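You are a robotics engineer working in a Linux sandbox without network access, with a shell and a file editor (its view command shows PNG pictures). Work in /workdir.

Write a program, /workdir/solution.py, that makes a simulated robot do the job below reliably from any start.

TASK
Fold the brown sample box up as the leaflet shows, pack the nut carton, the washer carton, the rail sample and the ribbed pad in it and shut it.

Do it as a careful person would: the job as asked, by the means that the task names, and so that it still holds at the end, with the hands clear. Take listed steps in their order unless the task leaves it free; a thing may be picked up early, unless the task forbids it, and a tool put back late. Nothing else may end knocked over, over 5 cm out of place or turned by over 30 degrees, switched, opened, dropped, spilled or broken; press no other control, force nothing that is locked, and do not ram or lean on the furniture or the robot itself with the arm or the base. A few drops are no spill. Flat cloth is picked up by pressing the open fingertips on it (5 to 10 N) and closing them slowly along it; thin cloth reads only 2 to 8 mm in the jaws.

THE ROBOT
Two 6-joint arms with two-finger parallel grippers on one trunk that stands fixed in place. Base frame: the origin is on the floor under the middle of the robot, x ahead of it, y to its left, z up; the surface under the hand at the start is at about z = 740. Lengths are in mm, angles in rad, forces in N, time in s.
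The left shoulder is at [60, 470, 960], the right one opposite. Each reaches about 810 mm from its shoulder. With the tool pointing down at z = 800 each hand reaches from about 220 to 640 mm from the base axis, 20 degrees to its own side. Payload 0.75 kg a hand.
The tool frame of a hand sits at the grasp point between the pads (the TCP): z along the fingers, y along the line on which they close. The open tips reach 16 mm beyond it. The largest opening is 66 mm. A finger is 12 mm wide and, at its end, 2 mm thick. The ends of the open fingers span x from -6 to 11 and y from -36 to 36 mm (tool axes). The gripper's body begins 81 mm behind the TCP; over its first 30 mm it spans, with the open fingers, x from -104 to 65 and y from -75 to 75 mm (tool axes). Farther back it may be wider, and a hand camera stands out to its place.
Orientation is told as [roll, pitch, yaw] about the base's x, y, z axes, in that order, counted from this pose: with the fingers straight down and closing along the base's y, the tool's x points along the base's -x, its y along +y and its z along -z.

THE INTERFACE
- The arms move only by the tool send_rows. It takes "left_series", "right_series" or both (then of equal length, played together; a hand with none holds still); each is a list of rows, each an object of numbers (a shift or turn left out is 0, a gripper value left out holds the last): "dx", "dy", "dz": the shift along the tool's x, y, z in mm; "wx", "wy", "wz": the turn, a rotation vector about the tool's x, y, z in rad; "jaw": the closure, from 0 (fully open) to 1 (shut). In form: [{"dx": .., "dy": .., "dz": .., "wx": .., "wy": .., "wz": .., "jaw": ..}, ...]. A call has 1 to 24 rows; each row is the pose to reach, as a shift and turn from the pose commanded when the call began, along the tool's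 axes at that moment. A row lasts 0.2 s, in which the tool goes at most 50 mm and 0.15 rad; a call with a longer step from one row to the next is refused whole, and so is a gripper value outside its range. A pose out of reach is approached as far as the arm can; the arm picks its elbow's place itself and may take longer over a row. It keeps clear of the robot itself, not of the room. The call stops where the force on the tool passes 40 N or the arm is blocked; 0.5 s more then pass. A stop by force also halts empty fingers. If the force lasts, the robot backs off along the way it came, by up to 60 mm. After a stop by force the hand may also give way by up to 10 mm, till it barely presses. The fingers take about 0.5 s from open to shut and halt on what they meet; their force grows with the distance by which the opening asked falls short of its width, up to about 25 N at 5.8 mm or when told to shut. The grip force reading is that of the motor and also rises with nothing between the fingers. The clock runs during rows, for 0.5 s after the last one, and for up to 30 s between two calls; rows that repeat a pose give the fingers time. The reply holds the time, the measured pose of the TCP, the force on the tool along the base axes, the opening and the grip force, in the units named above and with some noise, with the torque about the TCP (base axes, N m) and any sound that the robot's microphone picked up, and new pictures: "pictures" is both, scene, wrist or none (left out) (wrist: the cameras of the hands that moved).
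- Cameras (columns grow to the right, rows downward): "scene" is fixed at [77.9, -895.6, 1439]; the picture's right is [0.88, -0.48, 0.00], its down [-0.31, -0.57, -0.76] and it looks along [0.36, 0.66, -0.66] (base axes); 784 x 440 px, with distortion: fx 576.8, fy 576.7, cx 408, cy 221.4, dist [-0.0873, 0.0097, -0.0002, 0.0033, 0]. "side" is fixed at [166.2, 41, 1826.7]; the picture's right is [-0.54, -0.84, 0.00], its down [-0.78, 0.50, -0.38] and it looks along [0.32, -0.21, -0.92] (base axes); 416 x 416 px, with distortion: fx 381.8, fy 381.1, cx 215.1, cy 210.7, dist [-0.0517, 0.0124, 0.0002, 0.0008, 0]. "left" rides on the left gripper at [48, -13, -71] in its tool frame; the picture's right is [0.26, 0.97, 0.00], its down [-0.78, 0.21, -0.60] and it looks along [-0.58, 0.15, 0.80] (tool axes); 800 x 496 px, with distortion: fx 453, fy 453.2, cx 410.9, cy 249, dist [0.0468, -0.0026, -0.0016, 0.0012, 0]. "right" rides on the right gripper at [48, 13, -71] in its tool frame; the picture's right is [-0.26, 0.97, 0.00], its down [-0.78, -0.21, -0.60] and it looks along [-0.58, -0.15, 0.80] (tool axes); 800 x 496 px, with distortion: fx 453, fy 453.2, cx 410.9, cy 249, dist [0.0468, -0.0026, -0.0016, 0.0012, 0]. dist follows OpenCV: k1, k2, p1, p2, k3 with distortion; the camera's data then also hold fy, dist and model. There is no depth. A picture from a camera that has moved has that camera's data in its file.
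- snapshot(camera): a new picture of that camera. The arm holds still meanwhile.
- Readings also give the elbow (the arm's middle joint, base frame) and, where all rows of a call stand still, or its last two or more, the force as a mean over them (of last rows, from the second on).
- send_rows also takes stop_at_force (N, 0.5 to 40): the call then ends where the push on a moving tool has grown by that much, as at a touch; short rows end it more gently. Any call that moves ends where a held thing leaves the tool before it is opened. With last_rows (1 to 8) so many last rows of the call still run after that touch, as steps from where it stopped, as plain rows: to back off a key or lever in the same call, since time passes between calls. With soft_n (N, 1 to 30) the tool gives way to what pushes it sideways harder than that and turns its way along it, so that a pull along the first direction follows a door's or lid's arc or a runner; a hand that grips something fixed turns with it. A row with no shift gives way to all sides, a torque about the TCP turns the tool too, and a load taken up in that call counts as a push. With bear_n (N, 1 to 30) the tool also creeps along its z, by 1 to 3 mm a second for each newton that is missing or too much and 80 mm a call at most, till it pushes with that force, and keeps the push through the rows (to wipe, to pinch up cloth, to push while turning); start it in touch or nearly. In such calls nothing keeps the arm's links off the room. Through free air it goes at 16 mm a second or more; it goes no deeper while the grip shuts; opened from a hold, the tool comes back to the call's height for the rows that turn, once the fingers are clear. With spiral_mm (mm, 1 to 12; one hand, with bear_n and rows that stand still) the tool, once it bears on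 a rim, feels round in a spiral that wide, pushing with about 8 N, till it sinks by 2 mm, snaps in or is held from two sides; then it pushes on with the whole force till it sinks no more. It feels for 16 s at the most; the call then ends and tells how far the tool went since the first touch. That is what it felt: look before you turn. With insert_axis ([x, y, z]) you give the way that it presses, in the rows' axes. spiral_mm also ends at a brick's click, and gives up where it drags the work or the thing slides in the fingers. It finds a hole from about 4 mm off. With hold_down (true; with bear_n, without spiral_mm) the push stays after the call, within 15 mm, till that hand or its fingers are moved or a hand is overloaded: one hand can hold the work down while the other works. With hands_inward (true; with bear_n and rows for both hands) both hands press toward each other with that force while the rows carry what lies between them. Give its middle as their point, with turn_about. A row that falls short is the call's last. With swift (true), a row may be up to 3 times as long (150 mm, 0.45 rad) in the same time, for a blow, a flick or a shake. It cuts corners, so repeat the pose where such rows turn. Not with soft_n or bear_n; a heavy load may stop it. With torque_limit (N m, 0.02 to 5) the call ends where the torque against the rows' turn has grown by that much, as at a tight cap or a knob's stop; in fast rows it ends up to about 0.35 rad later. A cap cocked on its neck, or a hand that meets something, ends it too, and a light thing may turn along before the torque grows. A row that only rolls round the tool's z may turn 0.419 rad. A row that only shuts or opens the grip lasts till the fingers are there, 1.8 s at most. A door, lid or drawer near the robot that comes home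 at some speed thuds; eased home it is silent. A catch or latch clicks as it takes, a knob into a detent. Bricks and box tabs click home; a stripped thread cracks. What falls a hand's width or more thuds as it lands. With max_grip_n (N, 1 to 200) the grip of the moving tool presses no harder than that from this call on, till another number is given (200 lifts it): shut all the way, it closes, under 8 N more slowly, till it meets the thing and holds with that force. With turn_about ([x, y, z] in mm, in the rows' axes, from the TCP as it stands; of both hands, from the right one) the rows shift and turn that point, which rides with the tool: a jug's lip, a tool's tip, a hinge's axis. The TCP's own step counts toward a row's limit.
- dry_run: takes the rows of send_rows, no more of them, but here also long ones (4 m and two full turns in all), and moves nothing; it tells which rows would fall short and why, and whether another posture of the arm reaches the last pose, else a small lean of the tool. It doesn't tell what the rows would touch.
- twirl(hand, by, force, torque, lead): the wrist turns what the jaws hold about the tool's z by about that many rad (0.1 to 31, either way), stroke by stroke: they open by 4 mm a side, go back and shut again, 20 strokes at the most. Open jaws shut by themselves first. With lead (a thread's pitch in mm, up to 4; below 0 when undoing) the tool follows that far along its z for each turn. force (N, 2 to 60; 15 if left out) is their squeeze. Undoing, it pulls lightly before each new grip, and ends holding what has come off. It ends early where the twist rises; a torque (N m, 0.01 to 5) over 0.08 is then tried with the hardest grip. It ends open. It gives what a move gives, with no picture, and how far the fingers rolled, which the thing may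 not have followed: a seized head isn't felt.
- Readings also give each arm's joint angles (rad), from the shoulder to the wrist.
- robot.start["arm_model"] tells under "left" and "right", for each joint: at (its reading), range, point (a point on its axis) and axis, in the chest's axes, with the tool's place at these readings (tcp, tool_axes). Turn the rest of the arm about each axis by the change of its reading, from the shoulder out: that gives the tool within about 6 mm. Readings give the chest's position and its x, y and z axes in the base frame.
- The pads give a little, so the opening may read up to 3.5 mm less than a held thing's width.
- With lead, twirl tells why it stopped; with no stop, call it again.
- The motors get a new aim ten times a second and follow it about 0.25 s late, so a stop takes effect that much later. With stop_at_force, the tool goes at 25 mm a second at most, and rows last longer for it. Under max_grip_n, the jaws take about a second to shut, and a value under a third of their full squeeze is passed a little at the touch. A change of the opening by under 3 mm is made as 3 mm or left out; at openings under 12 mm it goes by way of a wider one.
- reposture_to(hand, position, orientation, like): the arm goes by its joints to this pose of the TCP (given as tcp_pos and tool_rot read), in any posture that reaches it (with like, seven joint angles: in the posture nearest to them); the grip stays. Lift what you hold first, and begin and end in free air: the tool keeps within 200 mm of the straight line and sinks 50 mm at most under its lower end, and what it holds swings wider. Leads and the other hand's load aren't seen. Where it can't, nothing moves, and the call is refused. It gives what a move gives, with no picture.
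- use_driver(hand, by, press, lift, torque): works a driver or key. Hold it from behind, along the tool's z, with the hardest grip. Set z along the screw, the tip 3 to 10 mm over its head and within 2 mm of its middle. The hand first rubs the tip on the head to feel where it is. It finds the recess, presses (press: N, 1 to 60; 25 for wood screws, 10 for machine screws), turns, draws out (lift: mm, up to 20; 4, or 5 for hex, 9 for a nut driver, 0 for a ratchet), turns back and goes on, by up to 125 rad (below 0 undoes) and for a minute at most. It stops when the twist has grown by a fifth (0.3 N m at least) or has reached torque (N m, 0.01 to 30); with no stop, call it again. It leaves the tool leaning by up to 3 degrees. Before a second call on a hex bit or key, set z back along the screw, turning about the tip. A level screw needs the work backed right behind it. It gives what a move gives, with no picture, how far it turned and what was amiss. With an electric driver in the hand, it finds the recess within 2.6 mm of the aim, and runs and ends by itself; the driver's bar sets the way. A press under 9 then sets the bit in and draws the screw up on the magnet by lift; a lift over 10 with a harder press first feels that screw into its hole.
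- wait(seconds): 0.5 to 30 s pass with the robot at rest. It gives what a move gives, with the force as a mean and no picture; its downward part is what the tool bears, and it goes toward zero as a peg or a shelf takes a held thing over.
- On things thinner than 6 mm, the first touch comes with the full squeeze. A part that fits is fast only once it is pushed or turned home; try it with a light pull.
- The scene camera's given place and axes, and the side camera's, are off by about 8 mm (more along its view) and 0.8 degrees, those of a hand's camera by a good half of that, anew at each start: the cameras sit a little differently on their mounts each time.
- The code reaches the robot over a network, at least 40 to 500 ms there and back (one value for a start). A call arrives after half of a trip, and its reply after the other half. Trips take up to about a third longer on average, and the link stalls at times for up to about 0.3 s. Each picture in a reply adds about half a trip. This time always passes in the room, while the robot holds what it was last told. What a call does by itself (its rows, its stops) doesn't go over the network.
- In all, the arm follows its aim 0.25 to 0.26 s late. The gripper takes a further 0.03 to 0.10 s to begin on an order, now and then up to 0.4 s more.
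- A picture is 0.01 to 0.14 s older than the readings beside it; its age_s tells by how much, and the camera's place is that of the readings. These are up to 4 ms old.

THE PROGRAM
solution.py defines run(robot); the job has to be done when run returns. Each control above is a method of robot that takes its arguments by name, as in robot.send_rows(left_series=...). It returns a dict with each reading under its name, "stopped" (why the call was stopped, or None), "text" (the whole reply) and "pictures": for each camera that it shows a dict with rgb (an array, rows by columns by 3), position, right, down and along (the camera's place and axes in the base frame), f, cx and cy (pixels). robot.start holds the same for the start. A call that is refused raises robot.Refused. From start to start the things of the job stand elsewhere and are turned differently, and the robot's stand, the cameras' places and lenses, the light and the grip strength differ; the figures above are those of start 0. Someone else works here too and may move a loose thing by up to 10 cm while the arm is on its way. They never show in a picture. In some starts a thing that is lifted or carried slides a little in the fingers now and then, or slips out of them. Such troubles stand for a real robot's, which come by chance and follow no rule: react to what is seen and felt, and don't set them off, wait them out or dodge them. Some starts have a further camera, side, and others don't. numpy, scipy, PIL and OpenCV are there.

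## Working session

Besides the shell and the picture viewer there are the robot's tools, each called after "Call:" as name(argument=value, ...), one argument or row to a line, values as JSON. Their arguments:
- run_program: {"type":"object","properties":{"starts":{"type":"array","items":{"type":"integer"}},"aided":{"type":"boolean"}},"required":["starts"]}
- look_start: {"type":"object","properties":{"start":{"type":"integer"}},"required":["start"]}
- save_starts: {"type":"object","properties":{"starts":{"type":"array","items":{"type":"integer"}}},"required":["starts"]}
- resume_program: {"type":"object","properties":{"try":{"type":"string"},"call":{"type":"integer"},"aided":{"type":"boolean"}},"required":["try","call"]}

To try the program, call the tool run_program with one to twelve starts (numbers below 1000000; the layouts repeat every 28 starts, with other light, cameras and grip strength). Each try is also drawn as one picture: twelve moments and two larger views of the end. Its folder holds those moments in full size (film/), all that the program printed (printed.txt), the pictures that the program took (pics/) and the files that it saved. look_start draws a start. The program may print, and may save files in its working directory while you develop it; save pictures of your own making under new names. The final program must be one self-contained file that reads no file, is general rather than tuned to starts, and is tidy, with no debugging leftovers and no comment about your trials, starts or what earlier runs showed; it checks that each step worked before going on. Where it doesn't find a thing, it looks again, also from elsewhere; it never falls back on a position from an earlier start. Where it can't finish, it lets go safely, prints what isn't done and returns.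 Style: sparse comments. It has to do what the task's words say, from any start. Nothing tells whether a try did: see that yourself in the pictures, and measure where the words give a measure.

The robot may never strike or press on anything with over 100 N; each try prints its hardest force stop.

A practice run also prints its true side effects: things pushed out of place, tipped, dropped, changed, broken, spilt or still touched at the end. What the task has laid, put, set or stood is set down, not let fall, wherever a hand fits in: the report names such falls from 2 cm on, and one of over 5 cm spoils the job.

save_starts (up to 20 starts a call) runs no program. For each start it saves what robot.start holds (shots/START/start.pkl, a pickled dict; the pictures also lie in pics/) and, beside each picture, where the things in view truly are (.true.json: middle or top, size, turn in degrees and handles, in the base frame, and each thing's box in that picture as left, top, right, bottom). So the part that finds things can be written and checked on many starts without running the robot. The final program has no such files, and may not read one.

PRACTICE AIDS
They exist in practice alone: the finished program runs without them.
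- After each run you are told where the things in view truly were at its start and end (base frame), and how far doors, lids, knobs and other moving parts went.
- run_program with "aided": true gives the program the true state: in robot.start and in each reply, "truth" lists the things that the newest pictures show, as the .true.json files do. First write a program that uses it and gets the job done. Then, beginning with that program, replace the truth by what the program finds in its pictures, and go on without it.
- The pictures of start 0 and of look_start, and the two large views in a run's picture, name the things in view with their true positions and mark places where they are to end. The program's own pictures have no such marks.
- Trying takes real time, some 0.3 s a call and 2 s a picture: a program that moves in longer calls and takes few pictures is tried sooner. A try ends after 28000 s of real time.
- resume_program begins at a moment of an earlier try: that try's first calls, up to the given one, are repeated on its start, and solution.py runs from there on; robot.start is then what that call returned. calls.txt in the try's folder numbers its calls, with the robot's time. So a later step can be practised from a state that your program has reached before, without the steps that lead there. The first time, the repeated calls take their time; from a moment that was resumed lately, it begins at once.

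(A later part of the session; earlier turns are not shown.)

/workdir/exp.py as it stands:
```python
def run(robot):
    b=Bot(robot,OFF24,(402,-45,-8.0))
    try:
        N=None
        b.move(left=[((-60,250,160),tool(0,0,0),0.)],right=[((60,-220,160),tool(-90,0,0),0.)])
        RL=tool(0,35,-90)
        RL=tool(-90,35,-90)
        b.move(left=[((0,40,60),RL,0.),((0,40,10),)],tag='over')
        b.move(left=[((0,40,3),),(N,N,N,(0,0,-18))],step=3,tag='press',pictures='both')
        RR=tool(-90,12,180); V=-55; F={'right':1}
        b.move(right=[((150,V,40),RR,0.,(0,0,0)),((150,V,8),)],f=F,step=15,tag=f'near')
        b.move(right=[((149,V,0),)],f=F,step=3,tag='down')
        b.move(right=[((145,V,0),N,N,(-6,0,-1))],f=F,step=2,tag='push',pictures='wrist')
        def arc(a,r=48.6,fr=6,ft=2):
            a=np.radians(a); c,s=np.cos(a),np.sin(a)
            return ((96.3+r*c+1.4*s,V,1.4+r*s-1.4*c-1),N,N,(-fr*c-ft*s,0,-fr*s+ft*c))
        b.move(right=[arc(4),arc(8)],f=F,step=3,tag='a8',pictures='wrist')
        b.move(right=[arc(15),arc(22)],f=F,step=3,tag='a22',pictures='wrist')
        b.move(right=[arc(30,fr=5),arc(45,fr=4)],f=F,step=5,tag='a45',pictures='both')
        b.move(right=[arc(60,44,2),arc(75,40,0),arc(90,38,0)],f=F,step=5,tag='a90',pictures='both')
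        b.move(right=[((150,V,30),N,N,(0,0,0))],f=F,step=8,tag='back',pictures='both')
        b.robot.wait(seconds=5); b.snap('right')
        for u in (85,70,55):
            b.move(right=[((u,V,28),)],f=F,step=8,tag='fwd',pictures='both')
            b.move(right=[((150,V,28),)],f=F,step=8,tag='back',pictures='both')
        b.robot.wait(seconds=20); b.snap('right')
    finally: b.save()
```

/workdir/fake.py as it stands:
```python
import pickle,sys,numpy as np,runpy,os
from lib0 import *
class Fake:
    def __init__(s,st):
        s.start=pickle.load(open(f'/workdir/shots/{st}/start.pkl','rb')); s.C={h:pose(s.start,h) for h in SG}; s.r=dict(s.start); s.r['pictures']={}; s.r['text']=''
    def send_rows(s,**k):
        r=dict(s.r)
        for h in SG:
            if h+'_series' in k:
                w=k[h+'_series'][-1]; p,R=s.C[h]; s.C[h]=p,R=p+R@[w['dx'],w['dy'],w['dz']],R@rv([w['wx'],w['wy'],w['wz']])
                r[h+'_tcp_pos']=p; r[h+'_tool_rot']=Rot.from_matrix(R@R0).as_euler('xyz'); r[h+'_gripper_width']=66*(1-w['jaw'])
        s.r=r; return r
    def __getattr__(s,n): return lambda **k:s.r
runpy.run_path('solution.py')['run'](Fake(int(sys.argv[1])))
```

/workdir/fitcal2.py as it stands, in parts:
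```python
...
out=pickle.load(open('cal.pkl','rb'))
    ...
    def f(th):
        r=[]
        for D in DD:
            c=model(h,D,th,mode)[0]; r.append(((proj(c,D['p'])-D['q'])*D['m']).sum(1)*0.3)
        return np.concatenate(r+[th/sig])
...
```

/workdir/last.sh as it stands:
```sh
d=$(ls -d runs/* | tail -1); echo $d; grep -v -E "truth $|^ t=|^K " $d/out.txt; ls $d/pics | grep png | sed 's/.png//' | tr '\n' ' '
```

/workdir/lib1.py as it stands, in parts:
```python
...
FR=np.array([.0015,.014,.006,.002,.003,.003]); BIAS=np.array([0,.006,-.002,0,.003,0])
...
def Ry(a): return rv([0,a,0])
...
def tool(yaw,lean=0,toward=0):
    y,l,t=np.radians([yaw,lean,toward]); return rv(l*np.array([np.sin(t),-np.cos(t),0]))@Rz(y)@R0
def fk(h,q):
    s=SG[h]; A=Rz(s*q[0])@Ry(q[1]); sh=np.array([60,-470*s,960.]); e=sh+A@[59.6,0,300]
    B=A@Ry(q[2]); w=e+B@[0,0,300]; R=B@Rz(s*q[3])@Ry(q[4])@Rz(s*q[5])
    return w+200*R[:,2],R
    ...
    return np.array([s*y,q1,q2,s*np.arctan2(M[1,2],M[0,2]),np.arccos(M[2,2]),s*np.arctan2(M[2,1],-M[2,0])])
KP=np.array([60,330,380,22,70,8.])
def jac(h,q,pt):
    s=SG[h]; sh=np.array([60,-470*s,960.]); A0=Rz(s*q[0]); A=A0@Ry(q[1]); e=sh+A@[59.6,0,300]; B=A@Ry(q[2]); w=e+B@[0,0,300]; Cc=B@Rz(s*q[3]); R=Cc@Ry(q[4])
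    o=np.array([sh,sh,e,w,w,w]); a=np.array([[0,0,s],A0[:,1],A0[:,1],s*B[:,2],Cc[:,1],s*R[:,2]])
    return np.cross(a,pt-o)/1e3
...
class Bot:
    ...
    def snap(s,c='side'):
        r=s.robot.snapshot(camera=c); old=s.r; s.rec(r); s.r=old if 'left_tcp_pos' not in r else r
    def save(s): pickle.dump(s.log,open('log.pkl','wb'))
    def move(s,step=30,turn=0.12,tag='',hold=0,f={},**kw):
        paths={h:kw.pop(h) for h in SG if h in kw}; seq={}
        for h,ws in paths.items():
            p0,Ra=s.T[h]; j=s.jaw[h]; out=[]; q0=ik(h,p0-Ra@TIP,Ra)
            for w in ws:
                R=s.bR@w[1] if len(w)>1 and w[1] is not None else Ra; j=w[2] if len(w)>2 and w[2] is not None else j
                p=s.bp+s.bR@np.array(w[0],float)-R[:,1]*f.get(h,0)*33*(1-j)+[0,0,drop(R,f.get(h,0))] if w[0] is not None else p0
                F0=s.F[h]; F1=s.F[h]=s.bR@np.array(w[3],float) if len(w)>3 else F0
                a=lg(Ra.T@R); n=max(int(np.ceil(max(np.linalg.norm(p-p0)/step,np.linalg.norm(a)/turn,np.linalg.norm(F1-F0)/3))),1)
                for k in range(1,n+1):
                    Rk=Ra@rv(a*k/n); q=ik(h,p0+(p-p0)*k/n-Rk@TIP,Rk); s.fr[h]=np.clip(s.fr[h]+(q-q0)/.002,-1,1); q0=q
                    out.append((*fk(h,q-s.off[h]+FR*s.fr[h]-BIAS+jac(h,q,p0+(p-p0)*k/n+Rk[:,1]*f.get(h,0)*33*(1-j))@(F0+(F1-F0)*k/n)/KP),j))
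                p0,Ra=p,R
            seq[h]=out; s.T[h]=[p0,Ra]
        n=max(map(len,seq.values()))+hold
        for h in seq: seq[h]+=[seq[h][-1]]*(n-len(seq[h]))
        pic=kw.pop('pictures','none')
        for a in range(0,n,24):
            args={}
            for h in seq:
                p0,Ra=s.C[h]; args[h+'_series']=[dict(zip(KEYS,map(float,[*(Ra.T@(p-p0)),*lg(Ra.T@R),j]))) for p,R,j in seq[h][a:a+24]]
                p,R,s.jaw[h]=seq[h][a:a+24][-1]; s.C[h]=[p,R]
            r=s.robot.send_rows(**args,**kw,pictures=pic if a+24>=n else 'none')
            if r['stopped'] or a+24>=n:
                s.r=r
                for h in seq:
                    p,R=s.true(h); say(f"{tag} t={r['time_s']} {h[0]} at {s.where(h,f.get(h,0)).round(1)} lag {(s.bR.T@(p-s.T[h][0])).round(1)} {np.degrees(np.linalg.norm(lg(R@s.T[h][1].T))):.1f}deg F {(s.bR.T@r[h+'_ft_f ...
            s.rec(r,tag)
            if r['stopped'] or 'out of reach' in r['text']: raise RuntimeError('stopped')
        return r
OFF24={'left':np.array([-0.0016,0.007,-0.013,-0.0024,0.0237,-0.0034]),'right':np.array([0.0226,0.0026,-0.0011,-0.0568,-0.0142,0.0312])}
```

Call:
run_program(
  starts=[24],
  aided=true,
)

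```text
start 24: the program crashed; ended at 14 s after 4 calls; force stops 0; side effects: sb box is still touched; picture: runs/012_start24/film.png
truly, at the start (base frame, mm): brown sample box middle [402.0, -45.0, 741.0], turned -8.0 degrees; nut carton middle [432.0, 356.0, 749.0], turned 172.0 degrees; brown sample box inside top [402.0, -43.0, 743.0], turned -8.0 degrees; washer carton middle [293.0, 285.0, 749.0], turned -59.0 degrees; rail sample middle [441.0, -330.0, 750.0], turned -111.0 degrees; ribbed pad middle [659.0, -319.0, 749.0], turned 154.0 degrees; brown sample box left front ear middle [268.0, -130.0, 741.0], turned to -0.0 degrees (shut 90.0, open 0.0); brown sample box front wall middle [388.0, -145.0, 741.0], turned to -0.0 degrees (shut 90.0, open 0.0); brown sample box wall top middle [384.0, -172.0, 741.0], turned to -0.0 degrees (shut 90.0, open 0.0); brown sample box inner wall middle [381.0, -198.0, 741.0], turned to 0.0 degrees (shut 90.0, open 0.0); brown sample box left side middle [282.0, -28.0, 741.0], turned to 0.0 degrees (shut 90.0, open 0.0); brown sample box left back ear middle [296.0, 71.0, 741.0], turned to 0.0 degrees (shut 90.0, open 0.0); brown sample box right front ear middle [507.0, -162.0, 741.0], turned to -0.0 degrees (shut 90.0, open 0.0); brown sample box left lid wing middle [319.0, 168.0, 741.0], turned to 0.0 degrees (shut 90.0, open 0.0); brown sample box right side middle [521.0, -61.0, 741.0], turned to 0.0 degrees (shut 90.0, open 0.0); brown sample box back wall middle [415.0, 55.0, 741.0], turned to -0.0 degrees (shut 90.0, open 0.0)
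truly, at the end (base frame, mm): brown sample box middle [402.0, -45.0, 741.0], turned -8.0 degrees; nut carton middle [432.0, 356.0, 749.0], turned 172.0 degrees; brown sample box inside top [402.0, -43.0, 743.0], turned -8.0 degrees; washer carton middle [293.0, 285.0, 749.0], turned -59.0 degrees; rail sample middle [441.0, -330.0, 750.0], turned -111.0 degrees; ribbed pad middle [659.0, -319.0, 749.0], turned 154.0 degrees; brown sample box back wall middle [415.0, 55.0, 741.0], turned to 0.1 degrees (shut 90.0, open 0.0); brown sample box right front ear middle [507.0, -163.0, 742.0], turned to -0.0 degrees (shut 90.0, open 0.0); brown sample box right side middle [521.0, -61.0, 741.0], turned to 0.0 degrees (shut 90.0, open 0.0); brown sample box left side middle [282.0, -29.0, 741.0], turned to 0.1 degrees (shut 90.0, open 0.0); brown sample box right back ear middle [535.0, 38.0, 741.0], turned to 0.1 degrees (shut 90.0, open 0.0); brown sample box left back ear middle [296.0, 71.0, 741.0], turned to 0.1 degrees (shut 90.0, open 0.0); brown sample box front wall middle [388.0, -145.0, 742.0], turned to -0.0 degrees (shut 90.0, open 0.0); brown sample box wall top middle [385.0, -172.0, 742.0], turned to -0.0 degrees (shut 90.0, open 0.0); brown sample box lid middle [428.0, 150.0, 742.0], turned to -0.0 degrees (shut 90.0, open 0.0); brown sample box inner wall middle [381.0, -198.0, 742.0], turned to -0.0 degrees (shut 90.0, open 0.0)
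truly, parts that move: brown sample box left front ear turns from 90 (shut) to 0 (open) degrees: -0 at the start, -0 to -0 on the way, -0 at the end; brown sample box front wall turns from 90 (shut) to 0 (open) degrees: -0 at the start, -0 to -0 on the way, -0 at the end; brown sample box wall top turns from 90 (shut) to 0 (open) degrees: -0 at the start, -0 to -0 on the way, -0 at the end; brown sample box inner wall turns from 90 (shut) to 0 (open) degrees: 0 at the start, 0 to 0 on the way, -0 at the end; brown sample box left side turns from 90 (shut) to 0 (open) degrees: 0 at the start, 0 to 0.1 on the way, 0.1 at the end; brown sample box left back ear turns from 90 (shut) to 0 (open) degrees: 0 at the start, 0 to 0.1 on the way, 0.1 at the end; brown sample box right front ear turns from 90 (shut) to 0 (open) degrees: -0 at the start, -0 to -0 on the way, -0 at the end; brown sample box left lid wing turns from 90 (shut) to 0 (open) degrees: 0 at the start, 0 to 0 on the way, 0 at the end
Traceback (most recent call last):
  File "solution.py", line 107, in run
    b.move(right=[((150,V,40),RR,0.,(0,0,0)),((150,V,8),)],f=F,step=15,tag=f'near')
    ~~~~~~^^^^^^^^^^^^^^^^^^^^^^^^^^^^^^^^^^^^^^^^^^^^^^^^^^^^^^^^^^^^^^^^^^^^^^^^^
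  File "solution.py", line 94, in move
    if r['stopped'] or 'out of reach' in r['text']: raise RuntimeError('stopped')
                                                    ^^^^^^^^^^^^^^^^^^^^^^^^^^^^^
RuntimeError: stopped
```

```bash
cd /workdir; sh last.sh
```

```text
runs/012_start24
      truth box [402.0, -45.0, 741.0] -8.0 tilt 0
over t=7.7 l at [-0.1 39.8 10.4] lag [-0.1 -0.2  0.4] 0.3deg F [-7.  6.  4.] w 66.0
press t=10.2 l at [ 0.5 39.5  2.3] lag [ 0.5 -0.5 -0.7] 1.1deg F [-3.  2. 18.] w 66.0
near t=14.3 r at [147.5 -54.7  31.3] lag [-2.4  0.3 23.6] 0.4deg F [-13. -12.   2.] w 66.0
   ! right hand out of reach, approached as far as the arm can: row 15 (row 15: joint 2 at its end (1 is at the shoulder); short by 7.0 mm and 0.0 rad)
000_left 000_right 000_scene 000_side 004_left 004_scene 
```

```bash
cd /workdir; python3 - <<'E'
s=open('lib1.py').read()
s=s.replace("""                    out.append((*fk(h,q-s.off[h]+FR*s.fr[h]-BIAS+jac(h,q,p0+(p-p0)*k/n+Rk[:,1]*f.get(h,0)*33*(1-j))@(F0+(F1-F0)*k/n)/KP),j))""",
"""                    qc=q-s.off[h]+FR*s.fr[h]-BIAS+jac(h,q,p0+(p-p0)*k/n+Rk[:,1]*f.get(h,0)*33*(1-j))@(F0+(F1-F0)*k/n)/KP
                    if (qc<QLO).any() or (qc>QHI).any(): raise ValueError(f'{tag} {h} limit {qc.round(2)}')
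                    out.append((*fk(h,qc),j))""")
s=s.replace("KP=np.array","QLO=np.array([-3.05,-1.815,.3,-3.05,-1.83,-3.05])+.02; QHI=np.array([3.05,1.22,3.1,3.05,2.2,3.05])-.02\nKP=np.array")
open('lib1.py','w').write(s)
E
sed -i 's/RR=tool(-90,12,180); V=-55/RR=tool(-90,5,180); V=-62/' exp.py; cat lib1.py exp.py > solution.py; python3 fake.py 24; tail -3 out.txt
```

```text
back t=0.0 r at [150.6 -63.1  24.5] lag [ 0.6 -1.2 -3.5] 0.3deg F [-0.  0. -0.] w 66.0
   ! 
   ! 
```

Call:
run_program(
  starts=[24],
  aided=true,
)

```text
start 24: the program ran to its end; ended at 74 s after 21 calls; force stops 0; side effects: sb box is still touched; picture: runs/013_start24/film.png
truly, at the start (base frame, mm): brown sample box middle [402.0, -45.0, 741.0], turned -8.0 degrees; nut carton middle [432.0, 356.0, 749.0], turned 172.0 degrees; brown sample box inside top [402.0, -43.0, 743.0], turned -8.0 degrees; washer carton middle [293.0, 285.0, 749.0], turned -59.0 degrees; rail sample middle [441.0, -330.0, 750.0], turned -111.0 degrees; ribbed pad middle [659.0, -319.0, 749.0], turned 154.0 degrees; brown sample box left front ear middle [268.0, -130.0, 741.0], turned to -0.0 degrees (shut 90.0, open 0.0); brown sample box front wall middle [388.0, -145.0, 741.0], turned to -0.0 degrees (shut 90.0, open 0.0); brown sample box wall top middle [384.0, -172.0, 741.0], turned to -0.0 degrees (shut 90.0, open 0.0); brown sample box inner wall middle [381.0, -198.0, 741.0], turned to 0.0 degrees (shut 90.0, open 0.0); brown sample box left side middle [282.0, -28.0, 741.0], turned to 0.0 degrees (shut 90.0, open 0.0); brown sample box left back ear middle [296.0, 71.0, 741.0], turned to 0.0 degrees (shut 90.0, open 0.0); brown sample box right front ear middle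 [507.0, -162.0, 741.0], turned to -0.0 degrees (shut 90.0, open 0.0); brown sample box left lid wing middle [319.0, 168.0, 741.0], turned to 0.0 degrees (shut 90.0, open 0.0); brown sample box right side middle [521.0, -61.0, 741.0], turned to 0.0 degrees (shut 90.0, open 0.0); brown sample box back wall middle [415.0, 55.0, 741.0], turned to -0.0 degrees (shut 90.0, open 0.0)
truly, at the end (base frame, mm): brown sample box middle [398.0, -47.0, 741.0], turned -10.0 degrees; nut carton middle [432.0, 356.0, 749.0], turned 172.0 degrees; brown sample box inside top [398.0, -45.0, 743.0], turned -10.0 degrees; washer carton middle [293.0, 285.0, 749.0], turned -59.0 degrees; rail sample middle [441.0, -330.0, 750.0], turned -111.0 degrees; ribbed pad middle [659.0, -319.0, 749.0], turned 154.0 degrees; brown sample box back wall middle [415.0, 53.0, 741.0], turned to 0.1 degrees (shut 90.0, open 0.0); brown sample box right front ear middle [500.0, -168.0, 742.0], turned to -0.0 degrees (shut 90.0, open 0.0); brown sample box right side middle [517.0, -67.0, 742.0], turned to 0.1 degrees (shut 90.0, open 0.0); brown sample box left side middle [279.0, -27.0, 742.0], turned to 0.1 degrees (shut 90.0, open 0.0); brown sample box right back ear middle [533.0, 32.0, 742.0], turned to 0.1 degrees (shut 90.0, open 0.0); brown sample box left back ear middle [296.0, 72.0, 742.0], turned to 0.1 degrees (shut 90.0, open 0.0); brown sample box front wall middle [381.0, -146.0, 742.0], turned to -0.0 degrees (shut 90.0, open 0.0); brown sample box wall top middle [377.0, -173.0, 742.0], turned to -0.0 degrees (shut 90.0, open 0.0); brown sample box lid middle [431.0, 147.0, 742.0], turned to -0.1 degrees (shut 90.0, open 0.0); brown sample box inner wall middle [372.0, -199.0,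 742.0], turned to -0.0 degrees (shut 90.0, open 0.0)
truly, parts that move: brown sample box left front ear turns from 90 (shut) to 0 (open) degrees: -0 at the start, -0 to -0 on the way, -0 at the end; brown sample box front wall turns from 90 (shut) to 0 (open) degrees: -0 at the start, -0 to -0 on the way, -0 at the end; brown sample box wall top turns from 90 (shut) to 0 (open) degrees: -0 at the start, -0 to -0 on the way, -0 at the end; brown sample box inner wall turns from 90 (shut) to 0 (open) degrees: 0 at the start, 0 to 0 on the way, -0 at the end; brown sample box left side turns from 90 (shut) to 0 (open) degrees: 0 at the start, 0 to 0.1 on the way, 0.1 at the end; brown sample box left back ear turns from 90 (shut) to 0 (open) degrees: 0 at the start, 0 to 0.1 on the way, 0.1 at the end; brown sample box right front ear turns from 90 (shut) to 0 (open) degrees: -0 at the start, -0 to -0 on the way, -0 at the end; brown sample box left lid wing turns from 90 (shut) to 0 (open) degrees: 0 at the start, 0 to 0 on the way, 0 at the end
```

```bash
cd /workdir; sh last.sh
```

```text
runs/013_start24
      truth box [402.0, -45.0, 741.0] -8.0 tilt 0
over t=7.7 l at [-0.1 39.8 10.4] lag [-0.1 -0.2  0.4] 0.3deg F [-7.  6.  4.] w 66.0
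press t=10.2 l at [ 0.3 39.7  2.4] lag [ 0.3 -0.3 -0.7] 1.1deg F [-4.  3. 19.] w 66.0
near t=14.6 r at [148.8 -60.7   7.4] lag [-1.2  1.2 -0.6] 0.2deg F [3. 2. 4.] w 66.0
down t=15.9 r at [148.5 -60.9  -0.4] lag [-0.5  1.  -0.4] 0.2deg F [2. 2. 6.] w 66.0
push t=17.3 r at [143.9 -59.6  -0.3] lag [-1.   2.7  0.2] 1.3deg F [22. 13. -3.] w 66.0
      truth box [401.0, -45.0, 741.0] -8.0 tilt 0
a8 t=18.8 r at [142.8 -60.7   1.6] lag [-1.8  1.9 -3.5] 1.6deg F [22. 12. -6.] w 66.0
      truth box [400.0, -45.0, 741.0] -8.0 tilt 0, right side=2
a22 t=20.5 r at [139.5 -64.    9.3] lag [-2.3 -1.4 -7.1] 1.9deg F [22. 12. -8.] w 66.0
      truth box [399.0, -46.0, 741.0] -9.0 tilt 0, right side=11
a45 t=22.4 r at [110.8 -47.3  25.4] lag [-20.7  14.   -6.9] 2.7deg F [14. 15. -6.] w 66.0
      truth box [398.0, -46.0, 741.0] -10.0 tilt 0, right side=0
a90 t=25.2 r at [ 88.7 -55.5  34.1] lag [-8.9  6.3 -3.5] 1.3deg F [12. 14. -4.] w 66.0
back t=27.8 r at [149.4 -61.1  27.8] lag [-0.6  1.  -2. ] 0.5deg F [-15. -13.   2.] w 66.0
fwd t=36.7 r at [ 84.1 -61.2  25.2] lag [-0.9  0.7 -2.7] 0.2deg F [12. 12. -6.] w 66.0
back t=39.5 r at [149.  -61.   26.4] lag [-1.   1.  -1.5] 0.3deg F [-14. -13.   2.] w 66.0
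fwd t=42.6 r at [ 69.2 -61.7  24.7] lag [-0.7  0.3 -3. ] 0.5deg F [10. 12. -4.] w 66.0
back t=45.6 r at [149.5 -62.3  25.3] lag [-0.5 -0.4 -2.7] 0.2deg F [-13. -11.   2.] w 66.0
fwd t=49.1 r at [ 54.6 -61.5  25.8] lag [-0.4  0.4 -2.2] 0.2deg F [ 9. 11. -4.] w 66.0
back t=52.6 r at [149.4 -61.9  25.7] lag [-0.6  0.2 -2.1] 0.5deg F [-13. -13.   2.] w 66.0
      truth box [398.0, -47.0, 741.0] -10.0 tilt 0
000_left 000_right 000_scene 000_side 004_left 004_scene 008_right 009_right 010_right 011_right 011_scene 012_right 012_scene 013_right 013_scene 016_right 017_right 017_scene 018_right 018_scene 019_right 019_scene 020_right 020_scene 021_right 021_scene 022_right 022_scene 025_right 
```

```bash
cd /workdir; cat > exp.py <<'E'
def run(robot):
    b=Bot(robot,OFF24,(402,-45,-8.0))
    try:
        N=None
        b.move(left=[((-60,250,160),tool(0,0,0),0.)],right=[((60,-220,160),tool(0,0,0),0.)])
        RL=tool(-90,35,-90)
        b.move(left=[((20,50,60),RL,0.),((20,50,10),)],tag='over')
        b.move(left=[((20,50,3),),(N,N,N,(0,0,-20))],step=3,tag='press')
        RR=tool(0,53,90); U=120; F={'right':-1}
        b.move(right=[((U,-139,40),RR,0.,(0,0,0)),((U,-139,8),)],f=F,step=15,tag=f'near')
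        b.move(right=[((U,-137,0),N,N,(0,0,-1))],f=F,step=3,tag='down')
        b.move(right=[((U,-125,0),)],f=F,step=2,tag='push',pictures='wrist')
        for v in (-105,-80,-55): b.move(right=[((U+6,v,1),N,N,(0,0,0))],f=F,step=5,tag='in',pictures='both')
        for u,z in ((126,12),(116,24),(102,30),(90,28),(75,24),(65,20)):
            b.move(right=[((u,-55,z),)],f=F,step=6,tag='fwd',pictures='both')
            if u<110: b.move(right=[((135,-55,20),)],f=F,step=10,tag='back',pictures='both')
        b.robot.wait(seconds=20); b.snap('right')
    finally: b.save()
E
cat lib1.py exp.py > solution.py; python3 fake.py 24; tail -3 out.txt
```

```text
back t=0.0 r at [135.3 -55.9  16.4] lag [ 0.5 -0.8 -3.6] 0.4deg F [-0.  0. -0.] w 66.0
   ! 
   ! 
```

Call:
run_program(
  starts=[24],
  aided=true,
)

```text
start 24: the program ran to its end; ended at 66 s after 21 calls; force stops 0; side effects: sb box is still touched; picture: runs/014_start24/film.png
truly, at the start (base frame, mm): brown sample box middle [402.0, -45.0, 741.0], turned -8.0 degrees; nut carton middle [432.0, 356.0, 749.0], turned 172.0 degrees; brown sample box inside top [402.0, -43.0, 743.0], turned -8.0 degrees; washer carton middle [293.0, 285.0, 749.0], turned -59.0 degrees; rail sample middle [441.0, -330.0, 750.0], turned -111.0 degrees; ribbed pad middle [659.0, -319.0, 749.0], turned 154.0 degrees; brown sample box left front ear middle [268.0, -130.0, 741.0], turned to -0.0 degrees (shut 90.0, open 0.0); brown sample box front wall middle [388.0, -145.0, 741.0], turned to -0.0 degrees (shut 90.0, open 0.0); brown sample box wall top middle [384.0, -172.0, 741.0], turned to -0.0 degrees (shut 90.0, open 0.0); brown sample box inner wall middle [381.0, -198.0, 741.0], turned to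 0.0 degrees (shut 90.0, open 0.0); brown sample box left side middle [282.0, -28.0, 741.0], turned to 0.0 degrees (shut 90.0, open 0.0); brown sample box left back ear middle [296.0, 71.0, 741.0], turned to 0.0 degrees (shut 90.0, open 0.0); brown sample box right front ear middle [507.0, -162.0, 741.0], turned to -0.0 degrees (shut 90.0, open 0.0); brown sample box left lid wing middle [319.0, 168.0, 741.0], turned to 0.0 degrees (shut 90.0, open 0.0); brown sample box right side middle [521.0, -61.0, 741.0], turned to 0.0 degrees (shut 90.0, open 0.0); brown sample box back wall middle [415.0, 55.0, 741.0], turned to -0.0 degrees (shut 90.0, open 0.0)
truly, at the end (base frame, mm): brown sample box middle [421.0, -33.0, 741.0], turned 2.0 degrees; nut carton middle [432.0, 356.0, 749.0], turned 172.0 degrees; brown sample box inside top [421.0, -32.0, 743.0], turned 2.0 degrees; washer carton middle [293.0, 285.0, 749.0], turned -59.0 degrees; rail sample middle [441.0, -330.0, 750.0], turned -111.0 degrees; ribbed pad middle [659.0, -319.0, 749.0], turned 154.0 degrees; brown sample box right front ear middle [545.0, -130.0, 746.0], turned to 9.5 degrees (shut 90.0, open 0.0); brown sample box back wall middle [416.0, 67.0, 742.0], turned to 0.2 degrees (shut 90.0, open 0.0); brown sample box right side middle [541.0, -28.0, 742.0], turned to 0.1 degrees (shut 90.0, open 0.0); brown sample box right back ear middle [537.0, 72.0, 742.0], turned to 0.1 degrees (shut 90.0, open 0.0); brown sample box front wall middle [425.0, -134.0, 742.0], turned to 1.0 degrees (shut 90.0, open 0.0); brown sample box wall top middle [426.0, -161.0, 742.0], turned to -0.0 degrees (shut 90.0, open 0.0); brown sample box inner wall middle [427.0, -188.0, 743.0], turned to -0.0 degrees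 (shut 90.0, open 0.0); brown sample box lid middle [412.0, 163.0, 742.0], turned to -0.3 degrees (shut 90.0, open 0.0); brown sample box left side middle [300.0, -38.0, 742.0], turned to 0.1 degrees (shut 90.0, open 0.0); brown sample box left back ear middle [296.0, 62.0, 742.0], turned to 0.1 degrees (shut 90.0, open 0.0)
truly, parts that move: brown sample box left front ear turns from 90 (shut) to 0 (open) degrees: -0 at the start, -0 to -0 on the way, -0 at the end; brown sample box front wall turns from 90 (shut) to 0 (open) degrees: -0 at the start, -0 to 1.1 on the way, 1 at the end; brown sample box wall top turns from 90 (shut) to 0 (open) degrees: -0 at the start, -0 to -0 on the way, -0 at the end; brown sample box inner wall turns from 90 (shut) to 0 (open) degrees: 0 at the start, 0 to 0 on the way, -0 at the end; brown sample box left side turns from 90 (shut) to 0 (open) degrees: 0 at the start, 0 to 0.1 on the way, 0.1 at the end; brown sample box left back ear turns from 90 (shut) to 0 (open) degrees: 0 at the start, 0 to 0.1 on the way, 0.1 at the end; brown sample box right front ear turns from 90 (shut) to 0 (open) degrees: -0 at the start, -0 to 29 on the way, 9.5 at the end; brown sample box left lid wing turns from 90 (shut) to 0 (open) degrees: 0 at the start, 0 to 0 on the way, 0 at the end
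```

```bash
cd /workdir; sh last.sh
```

```text
runs/014_start24
      truth box [402.0, -45.0, 741.0] -8.0 tilt 0
over t=6.2 l at [18.8 49.7 10. ] lag [-1.2 -0.3 -0. ] 0.3deg F [-9.  7.  4.] w 66.0
press t=9.0 l at [20.4 49.1  2.5] lag [ 0.4 -0.9 -0.5] 1.3deg F [ 1. -3. 21.] w 66.0
near t=12.4 r at [ 117.6 -137.5    6.8] lag [-2.1  1.4 -1. ] 0.6deg F [-6. -3.  5.] w 66.0
down t=13.7 r at [ 118.  -135.6   -0.6] lag [-1.7  1.3 -0.5] 0.6deg F [-7. -5.  8.] w 66.0
push t=15.9 r at [ 125.1 -131.8   -0.5] lag [ 5.5 -6.8 -0.5] 1.0deg F [-7. -8.  8.] w 66.0
in t=17.7 r at [ 142.1 -126.2   -0.5] lag [ 17.1 -21.1  -1.6] 2.8deg F [ -8. -12.   8.] w 66.0
      truth box [405.0, -43.0, 741.0] -6.0 tilt 0, front wall=1
in t=19.9 r at [ 153.8 -112.7   -0.4] lag [ 29.  -32.5  -1.6] 4.2deg F [ -7. -15.   8.] w 66.0
      truth box [412.0, -38.0, 741.0] -3.0 tilt 0, front wall=1
in t=22.2 r at [163.9 -96.   -0.5] lag [ 39.2 -40.8  -1.6] 5.2deg F [ -6. -17.   8.] w 66.0
      truth box [420.0, -33.0, 741.0] 2.0 tilt 0
fwd t=23.6 r at [160.8 -94.7   6.2] lag [ 36.1 -39.3  -6.1] 4.9deg F [13. -8. -7.] w 66.0
      truth right front ear=6
fwd t=25.2 r at [155.3 -87.7  31.3] lag [ 39.9 -32.9   7.6] 4.8deg F [17. -3. -1.] w 66.0
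      truth box [421.0, -33.0, 741.0] 2.0 tilt 0, right front ear=29, right side=5
fwd t=26.8 r at [ 99.8 -53.9  27.8] lag [-1.9  1.2 -2.2] 0.6deg F [11.  5. -7.] w 66.0
      truth right front ear=9, right side=0
back t=28.6 r at [132.8 -54.8  18.6] lag [-1.8  0.2 -1.4] 0.7deg F [-9. -5.  4.] w 66.0
fwd t=31.2 r at [ 88.7 -54.3  26. ] lag [-1.   0.6 -1.9] 0.6deg F [ 9.  6. -7.] w 66.0
back t=33.2 r at [133.5 -54.6  17.9] lag [-1.2  0.4 -2.1] 0.6deg F [-9. -5.  3.] w 66.0
fwd t=36.4 r at [ 73.8 -54.5  22.3] lag [-0.9  0.6 -1.8] 0.5deg F [10.  6. -7.] w 66.0
back t=38.8 r at [133.3 -54.9  18.2] lag [-1.5  0.2 -1.8] 0.5deg F [-10.  -6.   3.] w 66.0
fwd t=42.2 r at [ 63.9 -54.6  19.9] lag [-1.   0.5 -0.2] 0.3deg F [ 9.  5. -7.] w 66.0
back t=44.8 r at [133.3 -54.5  18. ] lag [-1.3  0.5 -2. ] 0.8deg F [-10.  -4.   3.] w 66.0
000_left 000_right 000_scene 000_side 008_right 009_right 009_scene 010_right 010_scene 011_right 011_scene 012_right 012_scene 013_right 013_scene 014_right 014_scene 015_right 015_scene 016_right 016_scene 017_right 017_scene 018_right 018_scene 019_right 019_scene 020_right 020_scene 021_right 021_scene 024_right 
```

```bash
cd /workdir; cat > exp.py <<'E'
def run(robot):
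    b=Bot(robot,OFF24,(402,-45,-8.0))
    try:
        N=None; V=-15
        b.move(left=[((-60,250,160),tool(-40,0,0),0.)],right=[((60,-220,160),tool(90,0,0),0.)])
        RL=tool(-90,35,-90)
        b.move(left=[((-40,V+5,60),RL,0.),((-40,V+5,10),)],tag='over')
        b.move(left=[((-40,V+5,3),),(N,N,N,(0,0,-24))],step=3,tag='press')
        RR=Ry(np.radians(6))@tool(90,22,90); F={'right':-1}
        b.move(right=[((150,V,40),RR,0.,(0,0,0)),((150,V,8),)],f=F,step=15,tag=f'near')
        b.move(right=[((149,V,0),)],f=F,step=3,tag='down')
        P=14
        b.move(right=[((145,V,0),N,N,(-P,0,-1))],left=[(N,N,N,(P*.7,0,-24))],f=F,step=2,tag='push',pictures='wrist')
        def arc(a,r=48.6,fr=P,ft=None):
            ft=min(a/20,1)*6 if ft is None else ft
            a=np.radians(a); c,s=np.cos(a),np.sin(a)
            return ((96.3+r*c+1.4*s,V,1.4+r*s-1.4*c),N,N,(-fr*c-ft*s,0,-fr*s+ft*c))
        for a in (8,16,24,32): b.move(right=[arc(a)],f=F,step=3,tag=f'a{a}',pictures='wrist')
        b.move(right=[arc(45,fr=11)],f=F,step=5,tag='a45',pictures='both')
        b.move(right=[((150,V,34),N,N,(0,0,0))],left=[(N,N,N,(0,0,-24))],f=F,step=8,tag='back',pictures='both')
        RR=Ry(np.radians(20))@tool(90,35,90)
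        b.move(right=[((150,V,34),)],f=F,step=8,tag='back',pictures='both')
    finally: b.save()
E
cat lib1.py exp.py > solution.py; python3 fake.py 24; tail -3 out.txt
```

```text
   ! 
back t=0.0 r at [150.7 -16.2  30.3] lag [ 0.7 -1.1 -3.6] 0.4deg F [-0.  0. -0.] w 66.0
   ! 
```

Call:
run_program(
  starts=[24],
  aided=true,
)

```text
start 24: the program ran to its end; ended at 28 s after 13 calls; force stops 0; side effects: sb box is still touched; picture: runs/015_start24/film.png
truly, at the start (base frame, mm): brown sample box middle [402.0, -45.0, 741.0], turned -8.0 degrees; nut carton middle [432.0, 356.0, 749.0], turned 172.0 degrees; brown sample box inside top [402.0, -43.0, 743.0], turned -8.0 degrees; washer carton middle [293.0, 285.0, 749.0], turned -59.0 degrees; rail sample middle [441.0, -330.0, 750.0], turned -111.0 degrees; ribbed pad middle [659.0, -319.0, 749.0], turned 154.0 degrees; brown sample box left front ear middle [268.0, -130.0, 741.0], turned to -0.0 degrees (shut 90.0, open 0.0); brown sample box front wall middle [388.0, -145.0, 741.0], turned to -0.0 degrees (shut 90.0, open 0.0); brown sample box wall top middle [384.0, -172.0, 741.0], turned to -0.0 degrees (shut 90.0, open 0.0); brown sample box inner wall middle [381.0, -198.0, 741.0], turned to 0.0 degrees (shut 90.0, open 0.0); brown sample box left side middle [282.0, -28.0, 741.0], turned to 0.0 degrees (shut 90.0, open 0.0); brown sample box left back ear middle [296.0, 71.0, 741.0], turned to 0.0 degrees (shut 90.0, open 0.0); brown sample box right front ear middle [507.0, -162.0, 741.0], turned to -0.0 degrees (shut 90.0, open 0.0); brown sample box left lid wing middle [319.0, 168.0, 741.0], turned to 0.0 degrees (shut 90.0, open 0.0); brown sample box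 right side middle [521.0, -61.0, 741.0], turned to 0.0 degrees (shut 90.0, open 0.0); brown sample box back wall middle [415.0, 55.0, 741.0], turned to -0.0 degrees (shut 90.0, open 0.0)
truly, at the end (base frame, mm): brown sample box middle [402.0, -45.0, 741.0], turned -8.0 degrees; nut carton middle [432.0, 356.0, 749.0], turned 172.0 degrees; brown sample box inside top [402.0, -43.0, 743.0], turned -8.0 degrees; washer carton middle [293.0, 285.0, 749.0], turned -59.0 degrees; rail sample middle [441.0, -330.0, 750.0], turned -111.0 degrees; ribbed pad middle [659.0, -319.0, 749.0], turned 154.0 degrees; brown sample box right side middle [519.0, -61.0, 751.0], turned to 23.2 degrees (shut 90.0, open 0.0); brown sample box left side middle [282.0, -28.0, 742.0], turned to 0.1 degrees (shut 90.0, open 0.0); brown sample box right front ear middle [505.0, -162.0, 751.0], turned to -0.0 degrees (shut 90.0, open 0.0); brown sample box front wall middle [388.0, -144.0, 742.0], turned to 0.0 degrees (shut 90.0, open 0.0); brown sample box back wall middle [415.0, 55.0, 741.0], turned to 0.1 degrees (shut 90.0, open 0.0); brown sample box left front ear middle [268.0, -130.0, 742.0], turned to 0.0 degrees (shut 90.0, open 0.0); brown sample box right back ear middle [533.0, 39.0, 751.0], turned to 0.0 degrees (shut 90.0, open 0.0); brown sample box wall top middle [384.0, -172.0, 742.0], turned to -0.0 degrees (shut 90.0, open 0.0); brown sample box left back ear middle [296.0, 71.0, 742.0], turned to 0.1 degrees (shut 90.0, open 0.0); brown sample box inner wall middle [381.0, -198.0, 742.0], turned to -0.0 degrees (shut 90.0, open 0.0)
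truly, parts that move: brown sample box left front ear turns from 90 (shut) to 0 (open) degrees: -0 at the start, -0 to -0 on the way, 0 at the end; brown sample box front wall turns from 90 (shut) to 0 (open) degrees: -0 at the start, -0 to -0 on the way, 0 at the end; brown sample box wall top turns from 90 (shut) to 0 (open) degrees: -0 at the start, -0 to -0 on the way, -0 at the end; brown sample box inner wall turns from 90 (shut) to 0 (open) degrees: 0 at the start, 0 to 0 on the way, -0 at the end; brown sample box left side turns from 90 (shut) to 0 (open) degrees: 0 at the start, 0 to 0.1 on the way, 0.1 at the end; brown sample box left back ear turns from 90 (shut) to 0 (open) degrees: 0 at the start, 0 to 0.1 on the way, 0.1 at the end; brown sample box right front ear turns from 90 (shut) to 0 (open) degrees: -0 at the start, -0 to -0 on the way, -0 at the end; brown sample box left lid wing turns from 90 (shut) to 0 (open) degrees: 0 at the start, 0 to 0 on the way, 0 at the end
```

```bash
cd /workdir; sh last.sh
```

```text
runs/015_start24
      truth box [402.0, -45.0, 741.0] -8.0 tilt 0
over t=6.2 l at [-42.7 -10.2  10.6] lag [-2.7 -0.2  0.6] 0.4deg F [-8.  8.  4.] w 66.0
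press t=9.2 l at [-41.5 -10.7   2. ] lag [-1.5 -0.7 -1. ] 1.1deg F [ 1. -1. 22.] w 65.8
near t=14.0 r at [148.2 -15.9   4.7] lag [-1.7 -1.  -3. ] 0.5deg F [-2. -2.  5.] w 66.0
down t=15.3 r at [148.2 -15.9   0.5] lag [-0.5 -0.8  0.8] 0.6deg F [-7. -8. 10.] w 65.6
push t=17.1 l at [-41.4 -10.5   2.2] lag [-1.4 -0.5 -0.8] 1.7deg F [-11.   1.  29.] w 66.0
push t=17.1 r at [143.9 -12.5   0.7] lag [-1.   2.5  1.4] 1.5deg F [32. 11. -5.] w 66.0
a8 t=18.7 r at [143.3 -12.5   9.9] lag [-1.3  2.5  3.9] 1.7deg F [20.  2. -4.] w 66.0
      truth right side=11
a16 t=20.2 r at [141.4 -12.7  17.6] lag [-1.8  2.5  5.3] 2.2deg F [28.  8. -3.] w 66.0
      truth right side=20
a24 t=21.7 r at [138.9 -12.6  24.3] lag [-2.3  2.7  5.7] 2.5deg F [21.  1. -1.] w 66.0
      truth right side=29
a32 t=23.1 r at [134.3 -12.5  31.1] lag [-3.8  2.8  6.5] 2.6deg F [21.  2.  2.] w 66.0
      truth right side=39
a45 t=24.6 r at [126.8 -12.6  38.6] lag [-4.7  2.8  5.2] 2.4deg F [20.  5.  3.] w 66.0
      truth right side=52
back t=26.6 l at [-41.4 -10.5   2.1] lag [-1.4 -0.5 -1. ] 1.5deg F [-0. -2. 23.] w 66.0
back t=26.6 r at [150.6 -16.2  30.9] lag [ 0.7 -0.9 -2.7] 0.9deg F [-8. -7.  2.] w 66.0
      truth right side=23
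back t=28.0 r at [150.6 -16.1  30.8] lag [ 0.7 -0.8 -2.9] 0.8deg F [-1. -1.  2.] w 66.0
000_left 000_right 000_scene 000_side 008_left 008_right 009_right 010_right 012_right 013_right 014_right 014_scene 015_left 015_right 015_scene 016_right 016_scene 
```

```bash
cd /workdir; cat > exp.py <<'E'
def run(robot):
    b=Bot(robot,OFF24,(402,-45,-8.0))
    try:
        N=None; V=-15
        b.move(left=[((-60,250,160),tool(-40,0,0),0.)],right=[((60,-220,160),tool(90,0,0),0.)])
        RL=tool(-90,35,-90)
        b.move(left=[((-50,V+5,60),RL,0.),((-50,V+5,10),)],tag='over')
        b.move(left=[((-50,V+5,3),),(N,N,N,(0,0,-24))],step=3,tag='press')
        RR=Ry(np.radians(6))@tool(90,22,90); F={'right':-1}
        b.move(right=[((150,V,40),RR,0.,(0,0,0)),((150,V,8),)],f=F,step=15,tag=f'near')
        b.move(right=[((149,V,0),)],f=F,step=3,tag='down')
        P=10
        b.move(right=[((145,V,0),N,N,(-P,0,-1))],left=[(N,N,N,(P*.5,0,-24))],f=F,step=2,tag='push',pictures='wrist')
        def arc(a,r=48.6,fr=P,ft=None):
            ft=min(a/20,1)*3 if ft is None else ft
            a=np.radians(a); c,s=np.cos(a),np.sin(a)
            return ((96.3+r*c+1.4*s,V,1.4+r*s-1.4*c),N,N,(-fr*c-ft*s,0,-fr*s+ft*c))
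        for a in (8,16,24,32,45,60): b.move(right=[arc(a)],f=F,step=3,tag=f'a{a}',pictures='wrist')
        b.move(right=[((152,V,36),N,N,(0,0,0))],left=[(N,N,N,(0,0,-24))],f=F,step=8,tag='back',pictures='wrist')
        b.move(right=[((152,V,8),),((142,V,8),),((135,V,16),),((120,V,28),),((110,V,32),)],f=F,step=5,tag='under',pictures='both')
        def out(): b.move(right=[((135,V,40),)],f=F,step=12,tag='back',pictures='wrist')
        b.move(right=[((98,V,34),)],f=F,step=5,tag='90',pictures='both'); out()
        b.robot.wait(seconds=20); b.snap('right')
        b.move(right=[((125,V,34),),((98,V,34),)],f=F,step=5,tag='90',pictures='wrist'); b.robot.wait(seconds=20); out()
        b.move(right=[((130,V,34),tool(90,22,90),1.)],f=F,step=5,tag='shut',pictures='wrist')
        for path in ([(100,36),(82,36)],[(100,36),(85,36),(66,26)],[(100,36),(85,36),(66,26),(58,10)]):
            b.move(right=[((u,V,z),) for u,z in path],step=6,tag='over',pictures='both')
            b.move(right=[((u,V,z),) for u,z in path[-2::-1]]+[((130,V,36),)],step=8,tag='back',pictures='both')
        b.robot.wait(seconds=20); b.snap('right')
    finally: b.save()
E
cat lib1.py exp.py > solution.py; python3 fake.py 24; tail -3 out.txt
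```

```text
back t=0.0 r at [130.7 -16.   32.4] lag [ 0.7 -1.  -3.6] 0.3deg F [-0.  0. -0.] w 0.0
   ! 
   ! 
```

Call:
run_program(
  starts=[24],
  aided=true,
)

```text
start 24: the program ran to its end; ended at 125 s after 30 calls; force stops 0; side effects: sb box is still touched; picture: runs/016_start24/film.png
truly, at the start (base frame, mm): brown sample box middle [402.0, -45.0, 741.0], turned -8.0 degrees; nut carton middle [432.0, 356.0, 749.0], turned 172.0 degrees; brown sample box inside top [402.0, -43.0, 743.0], turned -8.0 degrees; washer carton middle [293.0, 285.0, 749.0], turned -59.0 degrees; rail sample middle [441.0, -330.0, 750.0], turned -111.0 degrees; ribbed pad middle [659.0, -319.0, 749.0], turned 154.0 degrees; brown sample box left front ear middle [268.0, -130.0, 741.0], turned to -0.0 degrees (shut 90.0, open 0.0); brown sample box front wall middle [388.0, -145.0, 741.0], turned to -0.0 degrees (shut 90.0, open 0.0); brown sample box wall top middle [384.0, -172.0, 741.0], turned to -0.0 degrees (shut 90.0, open 0.0); brown sample box inner wall middle [381.0, -198.0, 741.0], turned to 0.0 degrees (shut 90.0, open 0.0); brown sample box left side middle [282.0, -28.0, 741.0], turned to 0.0 degrees (shut 90.0, open 0.0); brown sample box left back ear middle [296.0, 71.0, 741.0], turned to 0.0 degrees (shut 90.0, open 0.0); brown sample box right front ear middle [507.0, -162.0, 741.0], turned to -0.0 degrees (shut 90.0, open 0.0); brown sample box left lid wing middle [319.0, 168.0, 741.0], turned to 0.0 degrees (shut 90.0, open 0.0); brown sample box right side middle [521.0, -61.0, 741.0], turned to 0.0 degrees (shut 90.0, open 0.0); brown sample box back wall middle [415.0, 55.0, 741.0], turned to -0.0 degrees (shut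 90.0, open 0.0)
truly, at the end (base frame, mm): brown sample box middle [401.0, -45.0, 741.0], turned -8.0 degrees; nut carton middle [432.0, 356.0, 749.0], turned 172.0 degrees; brown sample box inside top [401.0, -44.0, 743.0], turned -8.0 degrees; washer carton middle [293.0, 285.0, 749.0], turned -59.0 degrees; rail sample middle [441.0, -330.0, 750.0], turned -111.0 degrees; ribbed pad middle [659.0, -319.0, 749.0], turned 154.0 degrees; brown sample box right side middle [516.0, -62.0, 756.0], turned to 35.8 degrees (shut 90.0, open 0.0); brown sample box left side middle [281.0, -28.0, 742.0], turned to 0.1 degrees (shut 90.0, open 0.0); brown sample box right front ear middle [501.0, -163.0, 756.0], turned to -0.0 degrees (shut 90.0, open 0.0); brown sample box front wall middle [386.0, -145.0, 742.0], turned to 0.0 degrees (shut 90.0, open 0.0); brown sample box back wall middle [415.0, 54.0, 741.0], turned to 0.1 degrees (shut 90.0, open 0.0); brown sample box left front ear middle [267.0, -129.0, 742.0], turned to 0.0 degrees (shut 90.0, open 0.0); brown sample box right back ear middle [530.0, 37.0, 756.0], turned to 0.0 degrees (shut 90.0, open 0.0); brown sample box left back ear middle [296.0, 71.0, 742.0], turned to 0.1 degrees (shut 90.0, open 0.0); brown sample box wall top middle [382.0, -172.0, 742.0], turned to -0.0 degrees (shut 90.0, open 0.0); brown sample box inner wall middle [378.0, -199.0, 742.0], turned to -0.0 degrees (shut 90.0, open 0.0)
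truly, parts that move: brown sample box left front ear turns from 90 (shut) to 0 (open) degrees: -0 at the start, -0 to -0 on the way, 0 at the end; brown sample box front wall turns from 90 (shut) to 0 (open) degrees: -0 at the start, -0 to -0 on the way, 0 at the end; brown sample box wall top turns from 90 (shut) to 0 (open) degrees: -0 at the start, -0 to -0 on the way, -0 at the end; brown sample box inner wall turns from 90 (shut) to 0 (open) degrees: 0 at the start, 0 to 0 on the way, -0 at the end; brown sample box left side turns from 90 (shut) to 0 (open) degrees: 0 at the start, 0 to 0.1 on the way, 0.1 at the end; brown sample box left back ear turns from 90 (shut) to 0 (open) degrees: 0 at the start, 0 to 0.1 on the way, 0.1 at the end; brown sample box right front ear turns from 90 (shut) to 0 (open) degrees: -0 at the start, -0 to -0 on the way, -0 at the end; brown sample box left lid wing turns from 90 (shut) to 0 (open) degrees: 0 at the start, 0 to 0 on the way, 0 at the end
```

```bash
cd /workdir; sh last.sh
```

```text
runs/016_start24
      truth box [402.0, -45.0, 741.0] -8.0 tilt 0
over t=6.2 l at [-51.4  -9.3  10.7] lag [-1.4  0.7  0.7] 0.2deg F [-7.  8.  4.] w 66.0
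press t=9.2 l at [-50.  -10.1   2. ] lag [-0.  -0.1 -1.1] 1.1deg F [ 2. -1. 22.] w 66.0
near t=13.9 r at [147.  -16.3   4. ] lag [-3.  -1.3 -3.8] 0.8deg F [-6. -6.  5.] w 66.0
down t=15.3 r at [148.  -15.2   0.5] lag [-0.8 -0.3  0.6] 0.3deg F [-5. -6.  8.] w 65.6
push t=16.9 l at [-50.1 -10.1   2.1] lag [-0.1 -0.1 -0.9] 1.3deg F [-7.  2. 27.] w 66.0
push t=16.9 r at [144.  -12.3   0.8] lag [-1.   2.7  1.2] 0.9deg F [24.  9. -4.] w 66.0
a8 t=18.5 r at [143.3 -12.9   5.7] lag [-1.2  2.  -0.5] 1.2deg F [20.  7. -5.] w 66.0
      truth box [401.0, -45.0, 741.0] -8.0 tilt 0, right side=6
a16 t=19.9 r at [142.6 -13.5  11.2] lag [-0.7  1.4 -1.5] 1.4deg F [25. 11. -7.] w 66.0
      truth right side=13
a24 t=21.4 r at [140.1 -14.1  19. ] lag [-1.1  0.9 -0.3] 1.4deg F [25. 11. -6.] w 66.0
      truth right side=22
a32 t=22.9 r at [136.5 -13.9  27.2] lag [-1.7  1.1  2.1] 1.4deg F [23.  9. -2.] w 66.0
      truth right side=33
a45 t=24.6 r at [129.5 -14.2  35.4] lag [-2.   0.7  1.6] 1.5deg F [20.  8.  1.] w 66.0
      truth right side=46
a60 t=26.5 r at [118.8 -14.   43.7] lag [-2.9  1.1  1.5] 1.1deg F [18.  7.  3.] w 66.0
      truth right side=63
back t=28.1 l at [-50.7 -10.4   2.1] lag [-0.7 -0.4 -0.9] 1.5deg F [-5.  3. 22.] w 66.0
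back t=28.1 r at [151.7 -16.4  33.3] lag [-0.2 -1.2 -2.4] 0.7deg F [-9. -9.  2.] w 66.0
      truth right side=29
under t=33.0 r at [117.  -19.2  28.5] lag [ 7.  -3.8 -3.5] 0.8deg F [17. 12. -6.] w 66.0
      truth right side=62
90 t=34.6 r at [106.2 -19.5  32.7] lag [ 8.2 -4.2 -1.3] 0.7deg F [15. 13. -5.] w 66.0
      truth right side=77
back t=36.4 r at [133.2 -14.4  37.9] lag [-1.8  0.8 -2. ] 0.4deg F [-12. -10.   2.] w 66.0
      truth right side=37
90 t=60.1 r at [ 97.4 -15.   30. ] lag [-0.6 -0.  -3.8] 0.3deg F [12. 11. -5.] w 66.0
      truth right side=37
back t=82.6 r at [133.9 -15.2  38. ] lag [-1.  -0.  -1.7] 0.6deg F [-12. -10.   2.] w 66.0
shut t=84.6 r at [129.2 -12.6  32.5] lag [-0.8  2.4 -1.5] 0.3deg F [-1. -1.  2.] w 0.0
over t=87.3 r at [ 80.5 -14.8  32.2] lag [-1.5  0.2 -3.8] 0.4deg F [12. 11. -5.] w 0.0
      truth right side=36
back t=89.7 r at [128.2 -14.5  33.5] lag [-1.8  0.5 -2.5] 0.4deg F [-12. -10.   1.] w 0.0
over t=93.2 r at [ 65.4 -14.6  23.3] lag [-0.6  0.4 -2.7] 0.6deg F [12. 11. -5.] w 0.0
back t=96.0 r at [128.8 -14.3  34.1] lag [-1.2  0.7 -1.9] 0.4deg F [-12. -10.   3.] w 0.0
over t=100.0 r at [ 58.5 -14.2   9.5] lag [ 0.5  0.8 -0.5] 0.2deg F [2. 1. 3.] w 0.0
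back t=103.4 r at [128.6 -14.6  33. ] lag [-1.4  0.4 -3. ] 0.4deg F [-13. -11.   2.] w 0.0
000_left 000_right 000_scene 000_side 008_left 008_right 009_right 010_right 012_right 013_right 014_right 015_right 017_left 017_right 018_right 018_scene 019_right 019_scene 020_right 023_right 024_right 027_right 028_right 029_right 029_scene 030_right 030_scene 031_right 031_scene 032_right 032_scene 033_right 033_scene 034_right 034_scene 037_right 
```

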